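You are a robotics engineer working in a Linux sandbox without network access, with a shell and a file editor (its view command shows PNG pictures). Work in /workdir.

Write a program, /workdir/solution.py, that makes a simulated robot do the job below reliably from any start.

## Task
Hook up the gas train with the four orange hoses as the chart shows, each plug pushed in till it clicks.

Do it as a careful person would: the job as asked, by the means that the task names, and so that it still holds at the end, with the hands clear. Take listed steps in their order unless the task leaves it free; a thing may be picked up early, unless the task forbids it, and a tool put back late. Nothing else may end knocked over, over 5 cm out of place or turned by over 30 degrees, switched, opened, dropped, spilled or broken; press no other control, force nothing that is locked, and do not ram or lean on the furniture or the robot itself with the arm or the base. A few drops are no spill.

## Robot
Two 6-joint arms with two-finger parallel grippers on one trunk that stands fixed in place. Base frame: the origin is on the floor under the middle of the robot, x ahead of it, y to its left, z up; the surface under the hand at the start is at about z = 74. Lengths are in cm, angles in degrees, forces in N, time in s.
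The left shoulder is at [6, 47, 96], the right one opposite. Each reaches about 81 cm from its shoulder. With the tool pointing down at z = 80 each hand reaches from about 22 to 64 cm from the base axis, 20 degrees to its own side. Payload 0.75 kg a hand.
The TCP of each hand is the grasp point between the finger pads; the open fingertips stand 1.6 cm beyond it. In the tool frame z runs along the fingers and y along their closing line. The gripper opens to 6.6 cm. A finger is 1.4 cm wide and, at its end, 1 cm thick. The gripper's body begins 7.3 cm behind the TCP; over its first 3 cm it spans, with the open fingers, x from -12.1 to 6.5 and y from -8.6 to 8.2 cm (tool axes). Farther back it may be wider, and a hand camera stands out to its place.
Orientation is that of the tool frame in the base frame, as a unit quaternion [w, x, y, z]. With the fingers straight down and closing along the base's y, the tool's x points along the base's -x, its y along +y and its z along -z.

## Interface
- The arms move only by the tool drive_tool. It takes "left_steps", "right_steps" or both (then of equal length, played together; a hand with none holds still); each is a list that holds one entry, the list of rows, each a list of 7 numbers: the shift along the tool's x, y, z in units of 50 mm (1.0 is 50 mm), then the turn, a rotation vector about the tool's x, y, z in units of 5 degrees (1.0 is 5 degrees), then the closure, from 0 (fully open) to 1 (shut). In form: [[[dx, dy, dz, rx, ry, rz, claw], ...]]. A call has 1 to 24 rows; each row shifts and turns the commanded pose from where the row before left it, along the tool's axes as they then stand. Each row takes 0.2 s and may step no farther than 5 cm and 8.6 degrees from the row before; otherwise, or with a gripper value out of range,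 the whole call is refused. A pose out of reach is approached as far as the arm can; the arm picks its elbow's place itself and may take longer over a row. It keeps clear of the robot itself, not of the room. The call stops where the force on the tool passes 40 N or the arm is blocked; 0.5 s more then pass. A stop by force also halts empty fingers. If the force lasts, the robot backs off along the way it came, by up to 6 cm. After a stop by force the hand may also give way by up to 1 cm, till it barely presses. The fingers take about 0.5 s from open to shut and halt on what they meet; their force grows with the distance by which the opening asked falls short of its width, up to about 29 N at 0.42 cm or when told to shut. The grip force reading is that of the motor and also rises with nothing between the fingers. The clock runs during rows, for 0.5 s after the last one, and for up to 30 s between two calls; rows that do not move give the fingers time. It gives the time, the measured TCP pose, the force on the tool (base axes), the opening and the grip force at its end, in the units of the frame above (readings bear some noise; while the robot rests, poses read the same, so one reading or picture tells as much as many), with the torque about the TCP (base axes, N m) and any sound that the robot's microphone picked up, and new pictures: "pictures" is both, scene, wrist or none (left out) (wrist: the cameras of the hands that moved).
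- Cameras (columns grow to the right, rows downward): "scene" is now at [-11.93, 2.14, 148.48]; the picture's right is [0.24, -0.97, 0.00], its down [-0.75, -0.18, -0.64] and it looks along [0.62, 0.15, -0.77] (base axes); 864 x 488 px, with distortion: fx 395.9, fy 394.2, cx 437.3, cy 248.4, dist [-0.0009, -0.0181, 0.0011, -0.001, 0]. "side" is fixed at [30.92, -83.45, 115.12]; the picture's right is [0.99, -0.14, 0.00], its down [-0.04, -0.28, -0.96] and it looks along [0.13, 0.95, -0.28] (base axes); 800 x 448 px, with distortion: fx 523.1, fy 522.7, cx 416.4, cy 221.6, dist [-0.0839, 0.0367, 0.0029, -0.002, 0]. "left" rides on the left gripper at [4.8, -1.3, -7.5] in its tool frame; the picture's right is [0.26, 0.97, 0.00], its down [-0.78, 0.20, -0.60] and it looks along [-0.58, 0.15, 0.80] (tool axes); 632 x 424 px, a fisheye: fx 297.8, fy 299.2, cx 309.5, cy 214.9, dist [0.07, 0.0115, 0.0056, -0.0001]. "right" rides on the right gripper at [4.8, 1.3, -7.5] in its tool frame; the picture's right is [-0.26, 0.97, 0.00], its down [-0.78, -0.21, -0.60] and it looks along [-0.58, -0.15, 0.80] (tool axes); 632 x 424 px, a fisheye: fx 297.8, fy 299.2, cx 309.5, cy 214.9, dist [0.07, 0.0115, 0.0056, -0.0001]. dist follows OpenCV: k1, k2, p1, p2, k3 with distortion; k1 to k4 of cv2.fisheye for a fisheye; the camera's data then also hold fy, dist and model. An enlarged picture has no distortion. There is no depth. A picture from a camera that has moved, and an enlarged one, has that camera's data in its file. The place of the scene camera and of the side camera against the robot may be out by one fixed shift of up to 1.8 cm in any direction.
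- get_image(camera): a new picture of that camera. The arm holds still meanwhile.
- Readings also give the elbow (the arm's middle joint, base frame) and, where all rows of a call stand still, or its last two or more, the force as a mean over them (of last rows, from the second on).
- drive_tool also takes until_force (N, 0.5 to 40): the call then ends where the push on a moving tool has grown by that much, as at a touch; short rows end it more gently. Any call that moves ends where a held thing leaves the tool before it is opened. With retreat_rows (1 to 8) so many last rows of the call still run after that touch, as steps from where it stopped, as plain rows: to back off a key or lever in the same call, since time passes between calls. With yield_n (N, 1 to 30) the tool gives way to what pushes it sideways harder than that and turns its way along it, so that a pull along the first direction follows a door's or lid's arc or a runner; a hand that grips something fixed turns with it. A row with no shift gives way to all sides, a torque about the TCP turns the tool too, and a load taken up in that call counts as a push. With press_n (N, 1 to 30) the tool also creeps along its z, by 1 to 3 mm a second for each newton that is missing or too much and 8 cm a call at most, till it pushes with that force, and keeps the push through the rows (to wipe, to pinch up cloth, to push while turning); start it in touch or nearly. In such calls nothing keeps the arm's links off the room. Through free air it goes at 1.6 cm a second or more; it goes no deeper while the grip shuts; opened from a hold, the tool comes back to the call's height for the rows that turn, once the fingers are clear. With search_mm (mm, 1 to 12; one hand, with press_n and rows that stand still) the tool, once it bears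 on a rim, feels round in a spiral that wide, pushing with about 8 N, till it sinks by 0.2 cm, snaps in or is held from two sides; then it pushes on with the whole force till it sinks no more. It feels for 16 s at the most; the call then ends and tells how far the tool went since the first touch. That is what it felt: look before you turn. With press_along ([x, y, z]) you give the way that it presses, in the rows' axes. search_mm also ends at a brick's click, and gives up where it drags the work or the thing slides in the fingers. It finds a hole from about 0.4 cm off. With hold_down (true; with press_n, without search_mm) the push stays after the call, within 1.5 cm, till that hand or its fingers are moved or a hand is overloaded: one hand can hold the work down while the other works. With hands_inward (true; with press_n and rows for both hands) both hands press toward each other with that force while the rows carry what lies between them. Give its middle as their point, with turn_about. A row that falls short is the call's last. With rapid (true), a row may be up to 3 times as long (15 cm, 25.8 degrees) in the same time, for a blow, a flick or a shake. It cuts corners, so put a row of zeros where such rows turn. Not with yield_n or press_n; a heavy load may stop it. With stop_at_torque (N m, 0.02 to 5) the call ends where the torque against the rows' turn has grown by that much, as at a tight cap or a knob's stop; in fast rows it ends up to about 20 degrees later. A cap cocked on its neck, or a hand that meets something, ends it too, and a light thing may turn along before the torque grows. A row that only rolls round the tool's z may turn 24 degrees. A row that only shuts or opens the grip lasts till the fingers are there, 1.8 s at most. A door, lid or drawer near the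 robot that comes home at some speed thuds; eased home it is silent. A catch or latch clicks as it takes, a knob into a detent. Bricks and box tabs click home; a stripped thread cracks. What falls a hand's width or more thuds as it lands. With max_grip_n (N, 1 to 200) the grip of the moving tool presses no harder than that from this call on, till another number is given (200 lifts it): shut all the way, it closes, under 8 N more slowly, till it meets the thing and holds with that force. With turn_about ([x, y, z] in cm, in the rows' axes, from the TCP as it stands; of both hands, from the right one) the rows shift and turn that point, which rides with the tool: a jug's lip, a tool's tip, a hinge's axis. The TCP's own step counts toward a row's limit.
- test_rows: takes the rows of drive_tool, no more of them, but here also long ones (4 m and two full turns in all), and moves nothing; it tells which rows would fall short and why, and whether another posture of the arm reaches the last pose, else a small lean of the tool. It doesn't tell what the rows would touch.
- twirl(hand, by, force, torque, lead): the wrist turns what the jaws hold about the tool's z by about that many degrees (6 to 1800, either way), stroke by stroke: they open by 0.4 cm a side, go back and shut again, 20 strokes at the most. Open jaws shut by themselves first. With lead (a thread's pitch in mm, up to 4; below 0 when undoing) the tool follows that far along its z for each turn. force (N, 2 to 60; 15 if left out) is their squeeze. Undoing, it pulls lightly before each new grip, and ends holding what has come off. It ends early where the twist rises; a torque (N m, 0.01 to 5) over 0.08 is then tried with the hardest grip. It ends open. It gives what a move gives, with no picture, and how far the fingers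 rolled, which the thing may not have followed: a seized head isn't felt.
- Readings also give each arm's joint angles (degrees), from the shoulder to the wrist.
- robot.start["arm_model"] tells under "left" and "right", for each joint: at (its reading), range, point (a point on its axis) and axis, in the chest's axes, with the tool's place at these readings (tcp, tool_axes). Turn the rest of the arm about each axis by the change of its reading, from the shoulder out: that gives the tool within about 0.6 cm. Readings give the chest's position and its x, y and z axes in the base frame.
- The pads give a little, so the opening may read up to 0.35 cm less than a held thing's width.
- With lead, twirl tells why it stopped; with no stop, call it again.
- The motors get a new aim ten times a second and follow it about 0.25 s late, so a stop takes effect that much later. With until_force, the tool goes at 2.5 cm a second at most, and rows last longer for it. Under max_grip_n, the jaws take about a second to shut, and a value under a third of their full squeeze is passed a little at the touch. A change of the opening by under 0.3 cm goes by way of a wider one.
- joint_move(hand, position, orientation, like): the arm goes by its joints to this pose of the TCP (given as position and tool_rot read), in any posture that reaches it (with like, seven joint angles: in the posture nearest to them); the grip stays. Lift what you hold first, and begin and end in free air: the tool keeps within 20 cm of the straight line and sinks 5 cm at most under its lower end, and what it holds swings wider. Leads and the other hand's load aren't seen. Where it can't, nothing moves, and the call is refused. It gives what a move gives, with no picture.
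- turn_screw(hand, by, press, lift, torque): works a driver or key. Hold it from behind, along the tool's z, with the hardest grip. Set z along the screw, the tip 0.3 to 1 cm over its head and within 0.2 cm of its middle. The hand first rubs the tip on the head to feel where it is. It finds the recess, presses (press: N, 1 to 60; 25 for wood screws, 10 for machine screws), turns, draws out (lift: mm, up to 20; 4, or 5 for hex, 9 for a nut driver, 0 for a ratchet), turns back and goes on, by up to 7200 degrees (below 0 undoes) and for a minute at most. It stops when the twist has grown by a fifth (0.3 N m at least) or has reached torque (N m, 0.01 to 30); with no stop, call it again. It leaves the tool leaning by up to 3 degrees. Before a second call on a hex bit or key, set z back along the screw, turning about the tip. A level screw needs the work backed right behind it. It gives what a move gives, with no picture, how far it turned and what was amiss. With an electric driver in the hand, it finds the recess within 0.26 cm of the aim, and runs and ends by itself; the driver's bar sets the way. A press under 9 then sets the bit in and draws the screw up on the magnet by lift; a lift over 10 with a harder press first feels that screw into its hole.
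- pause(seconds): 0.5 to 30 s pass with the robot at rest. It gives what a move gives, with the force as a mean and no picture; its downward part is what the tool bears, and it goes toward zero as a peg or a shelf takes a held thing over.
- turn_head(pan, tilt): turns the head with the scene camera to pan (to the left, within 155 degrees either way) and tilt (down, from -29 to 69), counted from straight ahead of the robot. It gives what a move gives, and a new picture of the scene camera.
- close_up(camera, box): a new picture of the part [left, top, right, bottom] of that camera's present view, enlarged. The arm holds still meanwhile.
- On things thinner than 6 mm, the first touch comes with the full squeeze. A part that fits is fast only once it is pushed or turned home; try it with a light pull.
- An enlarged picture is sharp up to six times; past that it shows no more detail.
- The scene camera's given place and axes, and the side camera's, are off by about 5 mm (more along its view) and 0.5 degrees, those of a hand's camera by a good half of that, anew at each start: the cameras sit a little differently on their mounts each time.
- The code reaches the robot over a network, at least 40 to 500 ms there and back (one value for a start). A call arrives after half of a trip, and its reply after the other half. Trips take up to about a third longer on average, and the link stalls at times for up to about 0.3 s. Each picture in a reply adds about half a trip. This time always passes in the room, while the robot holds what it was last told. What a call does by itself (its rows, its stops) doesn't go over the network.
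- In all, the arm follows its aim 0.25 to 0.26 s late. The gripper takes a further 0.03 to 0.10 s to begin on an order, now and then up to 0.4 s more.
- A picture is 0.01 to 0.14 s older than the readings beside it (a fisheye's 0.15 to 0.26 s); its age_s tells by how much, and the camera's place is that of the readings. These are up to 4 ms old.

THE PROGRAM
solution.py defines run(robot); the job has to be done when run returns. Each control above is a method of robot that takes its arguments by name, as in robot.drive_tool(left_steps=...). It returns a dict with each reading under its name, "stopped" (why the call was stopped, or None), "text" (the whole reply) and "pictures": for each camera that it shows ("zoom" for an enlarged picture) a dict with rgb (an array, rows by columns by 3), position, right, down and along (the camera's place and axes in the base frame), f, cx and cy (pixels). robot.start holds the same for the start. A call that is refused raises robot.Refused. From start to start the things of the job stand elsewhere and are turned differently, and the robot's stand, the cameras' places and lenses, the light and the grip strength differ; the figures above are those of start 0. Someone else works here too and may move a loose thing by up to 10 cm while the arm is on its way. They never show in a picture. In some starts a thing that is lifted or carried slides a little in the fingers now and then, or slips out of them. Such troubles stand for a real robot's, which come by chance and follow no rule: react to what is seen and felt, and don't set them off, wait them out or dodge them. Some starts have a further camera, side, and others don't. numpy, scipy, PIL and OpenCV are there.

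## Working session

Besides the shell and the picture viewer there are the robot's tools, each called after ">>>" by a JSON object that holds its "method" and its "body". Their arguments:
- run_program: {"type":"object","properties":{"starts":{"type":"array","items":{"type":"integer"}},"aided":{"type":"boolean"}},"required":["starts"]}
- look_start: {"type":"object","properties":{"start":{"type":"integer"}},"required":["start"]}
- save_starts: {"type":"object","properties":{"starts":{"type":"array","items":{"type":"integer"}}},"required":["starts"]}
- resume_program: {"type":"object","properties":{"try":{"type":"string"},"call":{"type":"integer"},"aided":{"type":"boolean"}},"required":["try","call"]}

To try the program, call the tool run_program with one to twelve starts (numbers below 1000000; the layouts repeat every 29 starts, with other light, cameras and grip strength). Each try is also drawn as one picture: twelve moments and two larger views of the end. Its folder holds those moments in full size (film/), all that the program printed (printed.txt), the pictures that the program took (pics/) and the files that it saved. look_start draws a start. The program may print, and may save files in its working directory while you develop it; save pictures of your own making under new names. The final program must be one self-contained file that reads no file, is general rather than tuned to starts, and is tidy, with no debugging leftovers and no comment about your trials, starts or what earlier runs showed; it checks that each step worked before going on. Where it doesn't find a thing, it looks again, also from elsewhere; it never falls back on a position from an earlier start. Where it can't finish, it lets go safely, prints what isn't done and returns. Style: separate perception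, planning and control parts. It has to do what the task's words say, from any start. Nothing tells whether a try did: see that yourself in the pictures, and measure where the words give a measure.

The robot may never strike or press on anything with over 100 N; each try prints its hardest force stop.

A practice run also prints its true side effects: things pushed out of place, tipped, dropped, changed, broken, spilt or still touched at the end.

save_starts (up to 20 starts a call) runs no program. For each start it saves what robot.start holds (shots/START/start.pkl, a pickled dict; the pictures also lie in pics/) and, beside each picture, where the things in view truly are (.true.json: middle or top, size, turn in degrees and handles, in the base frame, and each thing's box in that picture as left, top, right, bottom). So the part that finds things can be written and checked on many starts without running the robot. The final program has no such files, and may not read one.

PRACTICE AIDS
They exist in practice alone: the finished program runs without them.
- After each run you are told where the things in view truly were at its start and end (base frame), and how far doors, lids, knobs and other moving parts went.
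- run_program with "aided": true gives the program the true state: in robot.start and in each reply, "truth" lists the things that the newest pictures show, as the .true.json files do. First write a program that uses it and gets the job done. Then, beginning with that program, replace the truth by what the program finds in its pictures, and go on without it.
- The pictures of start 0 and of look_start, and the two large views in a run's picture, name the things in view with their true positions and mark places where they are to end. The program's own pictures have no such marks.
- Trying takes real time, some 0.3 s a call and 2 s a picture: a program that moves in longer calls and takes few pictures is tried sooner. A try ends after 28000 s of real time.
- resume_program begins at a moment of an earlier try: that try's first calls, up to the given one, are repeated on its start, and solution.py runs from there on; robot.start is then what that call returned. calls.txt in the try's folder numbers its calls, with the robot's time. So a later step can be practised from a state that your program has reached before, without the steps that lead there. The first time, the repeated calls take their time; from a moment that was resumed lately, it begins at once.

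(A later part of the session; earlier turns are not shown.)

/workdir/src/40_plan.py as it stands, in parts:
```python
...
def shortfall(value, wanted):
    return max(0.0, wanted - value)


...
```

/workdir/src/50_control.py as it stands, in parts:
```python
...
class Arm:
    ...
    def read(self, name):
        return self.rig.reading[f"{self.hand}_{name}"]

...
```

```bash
        for hose, distance in itertools.product(whole.from_each_end(), np.arange(2.5, 9.6, 1.0)):
            index = int(distance / TRACE_STEP)
            if index + 5 > len(hose.line):
                continue
            free = distances(hose.line[index - 1:index + 2], others).min() - HOSE_R
            opening = np.clip(2 * (free - 0.8), 1.9, 2.8)
            base = 4 * shortfall(0.25, whole.covered) + 3 * shortfall(free, 2.0) ** 2 + 0.15 * abs(distance - 4)
            for tip, lean in itertools.product((0, 15, 30), (0, -10, 10, -20, 20, -26, 26)):
                pinch = Pinch(hand, hose, index, tip, lean, opening)
                pose = pinch.pose()
                joints = joint_room(hand, [pose, pinch.lookout()])
                if joints > 4:
                    room = min(rack.clearance(pose.world(BODY_POINTS)) - 0.5,
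                               rack.clearance(pose.world(finger_points(opening))) + 0.7)
                    if room > 0:
                        options.append((base + tip / 30 + (lean / 18) ** 2 + shortfall(joints, 15) / 8
                                        + shortfall(room, 2.0) ** 2, pinch))
    return cheapest(options)


class LinkPlan:
    """How one link is begun: the hand that plugs its first port, the way it faces, and the way
    that the hose then arches from it, forward of the rack and toward the second port."""

    def __init__(self, link, hand, heading, pinch):
        self.link, self.hand, self.heading, self.pinch = link, hand, heading, pinch
        self.first, self.second = link if hand == "left" else link[::-1]
        self.arch = -SIDE[hand] * min(132.0, 125.0 - SIDE[hand] * heading)


def plan_link(rack, links, hoses):
    pinches = {hand: plan_pinch(hand, rack, hoses) for hand in HANDS}
    options = []
    for link, hand in itertools.product(links, HANDS):
        first = link[0] if hand == "left" else link[1]
        facing, pinch = port_heading(hand, rack, first, -20 * SIDE[hand]), pinches[OTHER[hand]]
        if facing and pinch and -SIDE[hand] * facing[1] > -10:
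            options.append((facing[0] + pinch[0] + 0.2 * links.index(link), LinkPlan(link, hand, facing[1], pinch[1])))
    best = cheapest(options)
    return best and best[1]


def plan_handover(rack, plan):
    """The lifting hand's pose from which the far plug hangs before the other hand, and that plug."""
    place = np.array([rack.x - 14.0, 4.0 * SIDE[plan.hand], 85.0])
    line, plug = hanging_hose(np.zeros(3), plan.arch + 180, LIFT_TIP, plan.pinch.long_end)
    shift = place - plug.point
    return pinching(shift, plan.arch + 180, LIFT_TIP, 0.0), line + shift, plug.shifted(shift)


E
cat > src/50_control.py <<'E'
# ----------------------------------------------------------------------------
# Control
# ----------------------------------------------------------------------------
class Setback(Exception):
    """A step did not work."""


class Rig:
    """The robot, its last readings and its two arms."""

    def __init__(self, robot):
        self.robot, self.reading = robot, robot.start
        self.arms = {hand: Arm(self, hand) for hand in HANDS}

    def drive(self, paths):
        """Send each arm through its poses, a row for each, all at once."""
        count = max(len(path) for path in paths.values())
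        for first in range(0, count, 24):
            parts = {arm: [path[min(k, len(path) - 1)] for k in range(first, min(first + 24, count))]
                     for arm, path in paths.items()}
            self.reading = self.robot.drive_tool(**{f"{arm.hand}_steps": [arm.rows(part)]
                                                    for arm, part in parts.items()})
            for arm, part in parts.items():
                arm.aim = arm.pose if self.reading["stopped"] else part[-1]
            if self.reading["stopped"]:
                raise Setback(self.reading["stopped"])

    def move(self, paths, speed=14.0):
        """Move the arms along their waypoints, easing in and out, at a mean speed in cm/s."""
        lengths = {arm: np.cumsum([0.0] + [max(np.linalg.norm(b.point - a.point), a.angle_to(b) / 1.75) + 1e-6
                                           for a, b in zip([arm.aim, *path], path)])
                   for arm, path in paths.items()}
        count = int(max(length[-1] for length in lengths.values()) / (0.2 * speed)) + 2
        shares = (1 - np.cos(np.pi * np.arange(1, count + 1) / count)) / 2
        eased = {}
        for arm, path in paths.items():
            stops = [arm.aim, *path, path[-1]]
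            places = np.interp(shares * lengths[arm][-1], lengths[arm], np.arange(len(path) + 1))
            eased[arm] = [stops[int(k)].toward(stops[int(k) + 1], k % 1) for k in places]
        self.drive(eased)

    def heard_click(self):
        heard = " ".join(line for line in self.reading["text"].splitlines() if line.startswith("heard"))
        return "snap" in heard or "click" in heard

    def wait(self, seconds):
        self.reading = self.robot.pause(seconds=seconds)

    def enlarged(self, camera, box):
        return View(self.robot.close_up(camera=camera, box=box)["pictures"]["zoom"])

    def overview(self, points, pan=0.0, tilt=52.0):
        """An enlarged picture from the head that shows the points."""
        self.reading = self.robot.turn_head(pan=pan, tilt=tilt)
        return self.enlarged("scene", View(self.reading["pictures"]["scene"]).box(points))


class Arm:
    """One arm: where it is, where it was sent, and its camera."""

    # Fine moves end with the big joints turning the same way each time, so that their friction
    # leaves them equally far behind.
    RUN_UP = np.array([1.0, -2.2, 1.6, 0.0, 0.0, 0.0])

    def __init__(self, rig, hand):
        self.rig, self.hand = rig, hand
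        self.aim, self.opening = self.pose, min(self.width, FULL_OPENING)
        view = View(rig.reading["pictures"][hand])
        self.camera = view.placed(self.pose.inverse() @ view.pose)

    def read(self, name):
        return self.rig.reading[f"{self.hand}_{name}"]

    @property
    def pose(self):
        return Pose(self.read("position"), Rotation.from_quat(np.roll(self.read("tool_rot"), -1)).as_matrix())

    @property
    def width(self):
        return self.read("width")

    def rows(self, poses):
        claw = 1 - self.opening / FULL_OPENING
        return [[float(v) for v in (*(a.local(b.point) / 5), *(rotation_vector(a.axes.T @ b.axes) / 5), claw)]
                for a, b in zip([self.aim, *poses], poses)]

    def move(self, *path, speed=14.0):
        self.rig.move({self: path}, speed)

    def grip(self, opening, rows=3):
        self.opening = opening
        self.rig.drive({self: [self.aim] * rows})

    def allowing_for_lag(self, goal):
        """Where to aim for the goal, if the arm trails its aim as it does now."""
        pose = self.pose
        return Pose(goal.point + self.aim.point - pose.point, self.aim.axes @ pose.axes.T @ goal.axes)

    def advance(self, goal, speed=6.0):
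        """Go to the goal, with the last stretch along the fingers."""
        aim = self.allowing_for_lag(goal)
        ahead = self.aim.local(aim.point)
        run_up = [] if ahead[2] > max(1.5, 2 * np.hypot(*ahead[:2])) else [aim.backed(2.5)]
        self.move(*run_up, aim, speed=speed)

    def turn_joints(self, *targets):
        self.rig.drive({self: [forward(self.hand, q) for q in targets]})

    def settle(self):
        """Come down on the aim after a run-up."""
        self.nudge(np.zeros(3))

    def nudge(self, shift):
        """Shift the tool a little by the three big joints, so that it can be repeated to a millimetre."""
        q = inverse(self.hand, self.aim)
        start = q.copy()
        q[:3] += np.linalg.solve(jacobian(self.hand, q)[:, :3], shift)
        lift = self.RUN_UP * [0, 1, 0, 0, 0, 0]
        self.turn_joints(start + lift, q + self.RUN_UP, q + self.RUN_UP, q + (self.RUN_UP + lift) / 2,
                         q + lift, q + 0.6 * lift, q + 0.3 * lift, q)

    def sink(self, distance):
        """Go down by the shoulder alone."""
        q = inverse(self.hand, self.aim)
        step = np.array([0, -distance / jacobian(self.hand, q)[2, 1], 0, 0, 0, 0])
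        count = int(abs(distance) / 0.25) + 1
        self.turn_joints(*(q + step * k / count for k in range(1, count + 1)))

    def push(self, newtons):
        """Press down so much harder, by winding up each joint by its share of the load."""
        q = inverse(self.hand, self.aim)
        torques = -newtons * np.degrees(jacobian(self.hand, q)[2]) / 100
        count = int(abs(newtons) / 2.0) + 1
        self.turn_joints(*(q + torques / JOINT_STIFFNESS * k / count for k in range(1, count + 1)))

    def picture(self):
        return View(self.rig.robot.get_image(camera=self.hand)["pictures"][self.hand])

    def enlarged(self, points, reach):
        return self.rig.enlarged(self.hand, self.camera.box(self.pose.local(points), reach))

    def finger_mask(self):
        """The pixels of the hand's camera that its own fingers fill."""
        mask = np.zeros(self.camera.rgb.shape[:2], np.uint8)
        points = finger_points(self.width)
        for finger in (points[points[:, 1] > 0], points[points[:, 1] < 0]):
            cv2.fillConvexPoly(mask, cv2.convexHull(self.camera.project(finger).astype(np.int32)), 255)
        return cv2.dilate(mask, np.ones((15, 15), np.uint8))

    def reset(self, pose):
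        """Go to a pose by the joints, whatever a stop has made of the aim."""
        q = inverse(self.hand, pose)
        self.rig.reading = self.rig.robot.joint_move(
            hand=self.hand, position=pose.point.tolist(), like=np.insert(q, 2, 0.0).tolist(),
            orientation=np.roll(Rotation.from_matrix(pose.axes).as_quat(), 1).tolist())
        self.aim = pose


E
cat > src/60_job.py <<'E'
# ----------------------------------------------------------------------------
# The job
# ----------------------------------------------------------------------------
def port_name(port):
    return "the {1} port of the {0}".format(*PORTS[port])


class Job:
    """The steps of the work, each checked before the next."""

    def __init__(self, robot):
        self.rig = Rig(robot)
        self.arms = self.rig.arms
        self.rack = None
        # What must be added to places that the head's camera gives.
        self.scene_shift = np.zeros(3)
        self.dangling = None

    # Looking round -----------------------------------------------------------
    def travel(self, arm, goal, speed=14.0, hoses=()):
        arm.move(*route(arm.hand, self.rack, arm.aim, goal, arm.opening, hoses), speed=speed)

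    def park(self):
        paths = {}
        for hand, arm in self.arms.items():
            if np.linalg.norm(arm.aim.point - parked(hand).point) > 0.5:
                paths[arm] = (route(hand, self.rack, arm.aim, parked(hand), arm.opening) if self.rack
                              else joint_path(hand, arm.aim, parked(hand)))
        if paths:
            self.rig.move(paths)

    def survey(self):
        """The hoses that lie on the bench; the first time also the rack."""
        self.park()
        view = self.rig.overview([(x, y, z) for x, z in ((18, BENCH_Z), (56, PORT_Z + 2)) for y in (-42, 42)])
        if self.rack is None:
            ports = find_ports(view)
            if ports is None:
                raise Setback("the rack was not found")
            self.rack = Rack(ports)
        front = self.rack.x - self.scene_shift[0] - BASE_HALF_DEPTH
        hoses = BenchMap(view, (12, -52), (front + 1, 52)).find_hoses()
        return [hose.shifted(self.scene_shift) for hose in hoses]

    # Taking a hose from the bench ---------------------------------------------
    def bench_map(self, arm, centre, reach, level):
        return BenchMap(arm.picture(), centre - reach, centre + reach, level, arm.finger_mask())

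    def pinch_hose(self, pinch, hoses):
        arm = self.arms[pinch.hand]
        arm.opening = pinch.opening
        self.travel(arm, pinch.lookout().backed(2.5))
        arm.move(pinch.lookout(), speed=6.0)
        plug = pinch.hose.plugs[0]
        shift, plugs = self.bench_map(arm, plug.point, 12.0, plug.point[2]).shift_from(hoses, 5.5)
        if shift is None or distances([plug.point + shift], [p.point for p in plugs])[0] > 1.2:
            raise Setback("the hose is no longer where it lay")
        for height, reach in ((3.0, 1.2), (1.4, 0.9)):
            arm.advance(pinch.pose(shift).backed(height))
            aside = self.bench_map(arm, pinch.spot + shift, 5.0, pinch.spot[2]).snap_to_hose(pinch.piece + shift, reach)
            if aside is None:
                raise Setback("the hose is no longer where it lay")
            shift = shift + aside
        if not self.rack.plugged:
            self.scene_shift = self.scene_shift + shift
            self.rack.ports = self.rack.ports + shift
        self.touch_bench(arm, pinch.pose(shift))
        arm.grip(0.0, rows=4)
        arm.move(arm.aim.backed(4.5), speed=5.0)
        if not 0.25 < arm.width < 0.9:
            raise Setback("the fingers did not close on one hose")

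    @staticmethod
    def touch_bench(arm, goal):
        """Step along the fingers till their tips go no farther."""
        for _ in range(8):
            before = arm.pose
            offset = goal.local(before.point)
            step = max(0.45, -offset[2] - 0.6)
            arm.move(arm.aim.shifted(goal.axes @ [*np.clip(-offset[:2], -0.4, 0.4), step]), speed=3.0)
            if goal.local(arm.pose.point)[2] - offset[2] < 0.35 * step and offset[2] > -1.0:
                return
        raise Setback("the fingertips did not find the bench")

    # Taking a hanging plug ---------------------------------------------------
    @staticmethod
    def look_for_plug(arm, guess, radius):
        view = arm.enlarged([guess.along(NOSE_END), guess.along(FERRULE_END - 1.0)], radius)
        return PlugFinder(view).find(guess, radius)

    def catch_plug(self, arm, plug, heading, hoses):
        """Take a plug that hangs about there; gives its pose in the tool's frame."""
        arm.opening = CATCH_OPENING
        lookout = gripping(plug, heading).backed(10.0)
        self.travel(arm, lookout.backed(2.0), hoses=hoses)
        arm.move(lookout, speed=6.0)
        for distance, radius in ((4.0, 7.0), (0.0, 2.5)):
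            plug = self.look_for_plug(arm, plug, radius)
            if plug is None:
                raise Setback("the hanging plug was not found")
            arm.advance(gripping(plug, heading).backed(distance))
        for _ in range(3):
            plug = self.look_for_plug(arm, plug, 1.5)
            if plug is None:
                raise Setback("the hanging plug was not found")
            if np.all(np.abs(GRIPPED_PLUG.local(arm.pose.local(plug.point))) < [0.4, 0.8, 0.35]):
                break
            arm.advance(gripping(plug, heading))
        arm.grip(0.0, rows=5)
        held = self.look_for_plug(arm, arm.pose @ GRIPPED_PLUG, 1.5) if 1.1 < arm.width < 1.85 else None
        if held is None:
            raise Setback("the fingers did not close on the plug")
        return arm.pose.inverse() @ held

    def hand_over(self, plan):
        """Lift the pinched hose and pass its far plug to the other hand."""
        giver, taker = self.arms[plan.pinch.hand], self.arms[plan.hand]
        lifted, line, plug = plan_handover(self.rack, plan)
        clear = pinching(np.append(np.minimum(giver.aim.point, self.rack.x - 13)[0], [giver.aim.point[1], 86.0]),
                         plan.pinch.heading, max(plan.pinch.tip, 15), 0.0)
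        giver.move(clear, *joint_path(giver.hand, clear, lifted), speed=8.0)
        held = self.catch_plug(taker, plug, plan.heading, line)
        raised = gripping(Pose([*plug.point[:2], PORT_Z + 6.0], POINTING_DOWN), plan.heading)
        line, plug = hanging_hose((raised @ GRIPPED_PLUG).along(FERRULE_END), plan.arch, 90, HOSE_LENGTH)
        lowered = pinching(line[int(len(line) * plan.pinch.long_end / HOSE_LENGTH)], plan.arch + 180, LIFT_TIP, 0.0)
        self.rig.move({taker: [raised], giver: [lowered]}, 6.0)
        giver.grip(3.5)
        giver.move(giver.aim.backed(7.0), *joint_path(giver.hand, giver.aim.backed(7.0), parked(giver.hand)))
        return held

    # Plugging in -------------------------------------------------------------
    def sight(self, arm, port, held, mouth, radius=None):
        """The held plug in the tool's frame and the port's mouth, from one picture."""
        plug = arm.pose @ held
        view = arm.enlarged([plug.along(FERRULE_END - 0.3), mouth.along(-PORT_H)], 1.1 + (radius or 0.0))
        ports = PortFinder(view, PORTS[port][1])
        found = ports.find(mouth, radius) if radius else ports.refine(mouth)
        if found is None or found.score < 0.25:
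            raise Setback(f"{port_name(port)} was not found")
        return arm.pose.inverse() @ PlugFinder(view).refine(plug), found

    def plug_in(self, arm, port, heading, held):
        """Carry the held plug to the port and push it home."""
        mouth = Pose(self.rack.ports[port], np.eye(3))
        nominal = gripping(upright_plug(mouth.point, 0.0), heading)

        def over(height):
            axes = turn_onto(nominal.axes @ held.axis, -mouth.axis) @ nominal.axes
            return Pose(mouth.along(height) - axes @ held.along(NOSE_END), axes)

        self.travel(arm, over(3.5).shifted(-1.5 * heading_vector(heading)), speed=8.0)
        arm.move(arm.allowing_for_lag(over(2.5).shifted(-1.0 * heading_vector(heading))), speed=4.0)
        held, mouth = self.sight(arm, port, held, mouth, 2.0)
        arm.aim, goal = arm.aim, arm.allowing_for_lag(over(1.2))
        arm.move(goal, speed=4.0)
        arm.settle()
        for bias in (0.0, 0.18, -0.18, 0.0, 0.32, -0.32):
            target = np.array([*(bias * heading_vector(heading))[:2], 0.5])
            for _ in range(7):
                held, mouth = self.sight(arm, port, held, mouth)
                miss = mouth.point + target - (arm.pose @ held).along(NOSE_END)
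                miss = miss + 0.5 * (mouth.axis - UP)
                if np.linalg.norm(across(miss, mouth.axis)) < 0.08 and abs(miss @ mouth.axis) < 0.3:
                    break
                arm.nudge(miss)
            hover = arm.aim
            arm.sink(0.5 - miss @ mouth.axis + 0.4)
            arm.push(2.0)
            _, mouth = self.sight(arm, port, held, mouth)
            depth = -mouth.local((arm.pose @ held).along(NOSE_END))[2]
            if depth > 0.22:
                entered = arm.aim
                for _ in range(7):
                    arm.push(3.0)
                    if self.rig.heard_click():
                        self.rack.plugged.add(port)
                        arm.move(entered.shifted(-0.3 * UP), speed=4.0)
                        arm.grip(RELEASE_OPENING)
                        arm.move(arm.aim.backed(7.0))
                        return
            arm.move(hover.shifted(UP), speed=4.0)
            arm.move(hover)
            arm.settle()
        raise Setback(f"the plug did not go into {port_name(port)}")

    # The links ---------------------------------------------------------------
    def make_link(self, links):
        hoses = self.survey()
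        plan = plan_link(self.rack, links, hoses)
        if plan is None:
            raise Setback("no hose lies within reach")
        self.pinch_hose(plan.pinch, hoses)
        held = self.hand_over(plan)
        arm = self.arms[plan.hand]
        self.plug_in(arm, plan.first, plan.heading, held)
        line, plug = hanging_hose(self.rack.ports[plan.first] + (HEX_END - FERRULE_END) * UP, plan.arch, 90, HOSE_LENGTH)
        options = []
        for hand in HANDS:
            facing = port_heading(hand, self.rack, plan.second, 0.0)
            catching = facing and catch_heading(hand, self.rack, plug, plan.arch + 180, facing[1])
            if catching:
                options.append((facing[0] + catching[0] + 0.5 * (hand != plan.hand), hand, facing[1], catching[1]))
        _, hand, facing, catching = cheapest(options)
        if hand != plan.hand:
            self.travel(arm, parked(arm.hand), hoses=line)
        arm = self.arms[hand]
        held = self.catch_plug(arm, plug, catching, line)
        self.plug_in(arm, plan.second, facing, held)

    def work(self):
        for _ in range(4):
            links = [link for link in LINKS if not (self.rack and self.rack.plugged >= set(link))]
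            try:
                self.make_link(links)
            except Setback as setback:
                print("setback:", setback)
                return
        self.park()


def run(robot):
    Job(robot).work()
E
python3 - <<'E'
s=open('/workdir/src/20_bench.py').read()
s=s.replace('def orangeness','TRACE_STEP = 0.5\n\n\ndef orangeness',1)
s=s.replace("step, turns = 0.5, np.radians","step, turns = TRACE_STEP, np.radians")
open('/workdir/src/20_bench.py','w').write(s)
E
cat > devlog.py <<'E'


# ---- dev logging ----
import pickle as _pk, time as _tm
np.set_printoptions(precision=2,suppress=True,linewidth=220)
_S={'n':0,'pic':0,'t':0,'truth':[],'rec':[],'last':None}
def _p(*a): print(f"[{_S['n']:3d} {_S['t']:5.0f}s]",*a)
class _Spy:
    def __init__(s,robot): s._r=robot; s.start=robot.start; s.Refused=robot.Refused
    def __getattr__(s,name):
        f=getattr(s._r,name)
        def g(**k):
            r=f(**k); _S['n']+=1; _S['t']=r.get('time',_S['t'])
            T=r.get('truth')
            if T and r.get('pictures'): _S['truth']=[t for t in (T['things'] if isinstance(T,dict) else T) if t['name']=='hose plug']
            if name in('drive_tool','joint_move','pause'):
                _S['last']=r
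                x=[l for l in r['text'].split('\n') if not l.startswith(('left_','right_','time','chest','head')) and 'joints allow' not in l]
                hs=[h for h in HANDS if h+'_steps' in k or k.get('hand')==h]
                _p('   ',' | '.join(f"{h[0]} {np.array(r[h+'_position'])} F{np.round(r[h+'_wrist_force']).astype(int)} w{r[h+'_width']} q{np.round(r[h+'_joint angles']).astype(int)[[0,1,3,4,5,6]]}" for h in hs),x or '')
            return r
        return g
def _near(p):
    if not _S['truth']: return ''
    t=min(_S['truth'],key=lambda t:np.linalg.norm(np.array(t['centre'])-p)); return f"true {t['centre']} yaw {t['yaw']} tilt {t['tilt']}"
def _wrapfit(cls,name):
    f=getattr(cls,name); depth=_S.setdefault('d',[0])
    def g(self,guess,*a,**k):
        depth[0]+=1; t=_tm.process_time(); r=f(self,guess,*a,**k); depth[0]-=1
        if depth[0]==0:
            _p(cls.__name__,name,'None' if r is None else f"{r.point} {r.axis} s{r.score:.2f} d{r.point-guess.point}",_near(guess.point if r is None else r.point) if cls is PlugFinder else '')
            L=_S['last']
            _S['rec'].append(dict(cls=cls.__name__,fn=name,n=_S['n'],cam=self.view.pose.point,centre=self.view.centre,guess=(guess.point,guess.axes),args=a,colour=getattr(self,'colour',None),res=r and (r.point,r.axes,float(r.score)),truth=_S['truth'],
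                 tools={h:(L[h+'_position'],L[h+'_tool_rot'],L[h+'_width']) for h in HANDS}))
            _pk.dump(_S['rec'],open('rec.pkl','wb'))
        return r
    setattr(cls,name,g)
for _c in (PlugFinder,PortFinder):
    for _n in ('find','refine'): _wrapfit(_c,_n)
_pi=PortFinder.__init__
def _pinit(self,view,colour): _pi(self,view,colour); self.colour=colour
PortFinder.__init__=_pinit
def _wrap(cls,name,show=None):
    f=cls.__dict__[name]; st=isinstance(f,staticmethod); f=f.__func__ if st else f
    def g(*a,**k):
        if show is None: _p('==',name,[x for x in a if isinstance(x,(int,float,str))])
        r=f(*a,**k)
        if show: _p(name,show(r,*a))
        return r
    setattr(cls,name,staticmethod(g) if st else g)
for _n in list(Job.__dict__):
    if _n in ('survey','pinch_hose','touch_bench','catch_plug','hand_over','plug_in','make_link','recover','lay_down','finish_link','begin_link','swing_round','locate_dangling','push_home'): _wrap(Job,_n)
_wrap(BenchMap,'shift_from',lambda r,*a:(r[0],[p.point[:2] for p in r[1]]))
_wrap(BenchMap,'snap_to_hose',lambda r,*a:r)
_wrap(BenchMap,'find_hoses',lambda r,*a:[([p.point[:2].round(1).tolist() for p in h.plugs],round(h.covered,2)) for h in r])
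def _sight(r,job,arm,*a):
    held,mouth=r[:2]; P=arm.pose@held; n=P.along(NOSE_END)-mouth.point; ah=unit(across(arm.pose.axis,mouth.axis)); B=np.array([ah,np.cross(mouth.axis,ah),mouth.axis])
    return f"nose(ahead,left,up) {B@n} tilt {np.degrees(B@P.axis)[:2].round(0)} held {GRIPPED_PLUG.local(held.point)} {np.degrees(GRIPPED_PLUG.axes.T@held.axis)[:2].round(0)}"
_wrap(Job,'sight',_sight)
_pl=plan_link
def plan_link(*a):
    t=_tm.process_time(); p=_pl(*a)
    if p: _p('PLAN',p.link,p.hand,'heading',p.heading,'arch',p.arch,'pinch',p.pinch.spot,'long',p.pinch.long_end,'hd',round(p.pinch.heading),'tip',p.pinch.tip,'lean',p.pinch.lean,'open',round(p.pinch.opening,1),'cpu',round(_tm.process_time()-t,1))
    return p
_run=run
def run(robot): _run(_Spy(robot))
E
cat > mk.sh <<'E'
#!/bin/sh
cd /workdir; cat src/*.py > solution.py
[ "$1" = final ] || cat devlog.py >> solution.py
[ -n "$2" ] && cat $2 >> solution.py
python3 -c "import ast;ast.parse(open('/workdir/solution.py').read())"
E
chmod +x mk.sh; cat > t_plan.py <<'E'
from dev import *
for s in map(int,sys.argv[1:]):
    v=View(load(f'runs/007_start{s}/pics/003_zoom')); P=find_ports(v); rack=Rack(P)
    H=BenchMap(v,(12,-52),(rack.x-3.7,52)).find_hoses(); links=list(LINKS)
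    print('start',s,P[0])
    while links and H:
        t=time.time(); p=plan_link(rack,links,H)
        if not p: print('  NONE',[h.line[0] for h in H]); break
        k=p.pinch; lifted,line,plug=plan_handover(rack,p)
        rack.plugged.add(p.first)
        line,dp=hanging_hose(rack.ports[p.first]+3.2*UP,p.arch,90,27); o=[]
        for hand in HANDS:
            f=port_heading(hand,rack,p.second,0.); c=f and catch_heading(hand,rack,dp,p.arch+180,f[1]); o.append(c and (round(f[0]+c[0],1),f[1],c[1]))
        print('  ',p.link,p.hand,p.heading,p.arch,'pinch',k.spot[:2],k.long_end,round(k.heading),k.tip,k.lean,round(k.opening,1),'room %.1f'%rack.clearance(k.pose().world(BODY_POINTS)),'lift',lifted.point,'%.0f %.0f'%(joint_room(k.hand,[lifted]),joint_room(p.hand,[gripping(plug,p.heading).backed(d) for d in (0,12)])),o,'%.1fs'%(time.time()-t))
        rack.plugged.add(p.second); links.remove(p.link); H=[h for h in H if h.plugs[0] not in k.hose.plugs]
E
python3 t_plan.py 0 1 2 3 7 10
```

```text
start 0 [56.47 20.   89.6 ]
   (1, 3) left -5 -130.0 pinch [ 31.53 -19.74] 23.5 67 0 0 2.8 room 4.1 lift [ 32.71  -7.82 102.35] 39 27 [(np.float64(2.1), -15, -10), (np.float64(1.1), 10, 15)] 5.2s
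   (0, 2) left 0 -125.0 pinch [ 34.9  -10.49] 23.5 124 0 0 2.8 room 6.7 lift [ 33.78  -8.64 102.35] 39 25 [(np.float64(0.9), 5, 5), (np.float64(4.8), 25, 35)] 2.6s
   (4, 5) right 5 130.0 pinch [44.19  7.86] 21.5 -174 0 0 2.8 room 3.1 lift [ 32.83   7.68 100.41] 36 26 [(np.float64(7.0), -10, -20), (np.float64(0.9), 10, 5)] 2.1s
   (6, 7) right -5 120.0 pinch [43.97 11.38] 21.5 -172 0 0 2.8 room 2.8 lift [ 35.01   9.21 100.41] 36 21 [None, (np.float64(1.5), 0, -5)] 1.5s
start 1 [54.15 27.11 89.6 ]
   (4, 5) left -10 -132.0 pinch [ 43.   -15.51] 23.5 102 0 0 2.8 room 2.6 lift [ 29.93  -7.47 102.35] 39 30 [(np.float64(3.9), -25, -20), (0.0, 0, 0)] 2.7s
   (1, 3) left 0 -125.0 pinch [36.8 -2.2] 23.5 73 0 0 2.8 room 5.6 lift [ 31.41  -8.64 102.35] 38 26 [(np.float64(1.0), -10, -5), (np.float64(7.5), 10, 30)] 2.1s
   (0, 2) left 5 -120.0 pinch [ 33.19 -14.51] 23.5 47 0 0 2.8 room 6.8 lift [ 32.54  -9.37 102.35] 38 23 [(np.float64(0.6), 10, 10), None] 1.7s
   (6, 7) right 0 125.0 pinch [43.57  1.18] 19.5 85 0 -20 2.8 room 2.9 lift [31.54  8.45 98.06] 30 23 [None, (np.float64(1.1), 5, 0)] 0.9s
start 2 [49.95 17.49 89.6 ]
   (0, 2) right 20 132.0 pinch [32.43  8.66] 23.5 -98 0 0 2.8 room 5.0 lift [ 25.6    7.47 102.35] 40 36 [(0.0, 0, 0), None] 3.0s
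   (1, 3) left -10 -132.0 pinch [ 33.16 -11.16] 23.5 -53 0 0 2.8 room 4.7 lift [ 25.6   -7.47 102.35] 40 32 [(1.0, -15, -10), (0.0, 0, 0)] 2.9s
   (4, 5) right 5 130.0 pinch [38.55 -0.1 ] 23.5 -89 0 10 2.8 room 3.0 lift [ 26.01   7.82 102.35] 39 30 [(np.float64(5.9), -5, -20), (np.float64(0.7), 10, 10)] 2.0s
   (6, 7) right -5 120.0 pinch [27.72 -1.91] 24.5 -88 0 -10 2.7 room 1.9 lift [ 28.18   9.42 103.32] 39 26 [None, (np.float64(1.8), 5, -5)] 1.2s
start 3 [53.71 26.29 89.6 ]
   (4, 5) left -15 -132.0 pinch [34.3  -4.36] 23.5 103 0 0 2.8 room 6.3 lift [ 29.09  -7.47 102.35] 39 32 [(np.float64(3.8), -25, -25), (0.0, 0, 0)] 4.6s
   (1, 3) left 0 -125.0 pinch [39.74 -6.42] 23.5 82 0 0 2.8 room 2.8 lift [ 30.57  -8.64 102.35] 38 26 [(np.float64(1.0), -10, -5), (np.float64(6.6), 5, 25)] 2.7s
   (6, 7) right 0 125.0 pinch [29.13 16.14] 23.5 -102 0 -10 2.8 room 3.1 lift [ 30.57   8.64 102.35] 38 26 [None, (np.float64(1.0), 5, 5)] 2.2s
   (0, 2) left 5 -120.0 pinch [43.53  3.46] 22.5 97 15 -20 2.8 room 2.1 lift [ 31.78  -9.23 101.52] 37 23 [(np.float64(0.5), 10, 10), (np.float64(9.9), 40, 40)] 1.3s
start 7 [54.14 27.14 89.6 ]
   (4, 5) left -10 -132.0 pinch [31.4  -7.82] 23.5 92 0 0 2.8 room 4.0 lift [ 29.84  -7.47 102.35] 39 30 [(np.float64(3.9), -25, -20), (0.0, 0, 0)] 4.7s
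   (1, 3) left 0 -125.0 pinch [ 38.6  -12.34] 23.5 120 0 0 2.8 room 4.9 lift [ 31.32  -8.64 102.35] 38 26 [(np.float64(1.0), -10, -5), (np.float64(7.5), 10, 30)] 3.4s
   (6, 7) right 0 125.0 pinch [39.07 18.46] 23.5 -90 0 0 2.8 room 4.0 lift [ 31.32   8.64 102.35] 38 26 [None, (np.float64(1.1), 5, 0)] 1.7s
   (0, 2) left 5 -120.0 pinch [46.09 -1.6 ] 24.5 107 0 -20 2.7 room 1.8 lift [ 32.42  -9.42 103.32] 40 24 [(np.float64(0.6), 10, 10), None] 0.7s
start 10 [48.04 31.37 89.6 ]
   (4, 5) right 15 132.0 pinch [34.1  20.25] 18.5 -88 0 0 2.1 room 3.0 lift [24.13  7.15 97.14] 31 31 [(np.float64(0.1), 0, 0), (np.float64(2.1), 20, 20)] 4.5s
   (6, 7) right 10 132.0 pinch [40.59 26.12] 21.5 -83 0 20 2.8 room 2.0 lift [ 23.97   7.33 100.41] 37 31 [(np.float64(4.1), 0, -15), (np.float64(0.8), 10, 10)] 3.4s
   (1, 3) left 0 -125.0 pinch [36.95  0.28] 21.5 103 0 -10 2.8 room 2.7 lift [ 25.42  -8.49 100.41] 34 27 [(np.float64(1.1), -10, 0), None] 2.3s
   (0, 2) left 5 -120.0 pinch [23.83 -0.44] 21.5 84 0 20 2.8 room 1.5 lift [ 26.55  -9.21 100.41] 33 24 [(np.float64(0.9), 10, 15), None] 1.4s
```

```bash
cd /workdir; python3 - <<'E'
s=open('/workdir/src/40_plan.py').read()
s=s.replace("""            base = 4 * shortfall(0.25, whole.covered) + 3 * shortfall(free, 2.0) ** 2 + 0.15 * abs(distance - 4)""","""            base = (4 * shortfall(0.25, whole.covered) + 3 * (len(whole.plugs) < 2)
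                    + 3 * shortfall(free, 2.0) ** 2 + 0.15 * abs(distance - 4))""")
open('/workdir/src/40_plan.py','w').write(s)
E
./mk.sh dev
```

```text
(no output)
```

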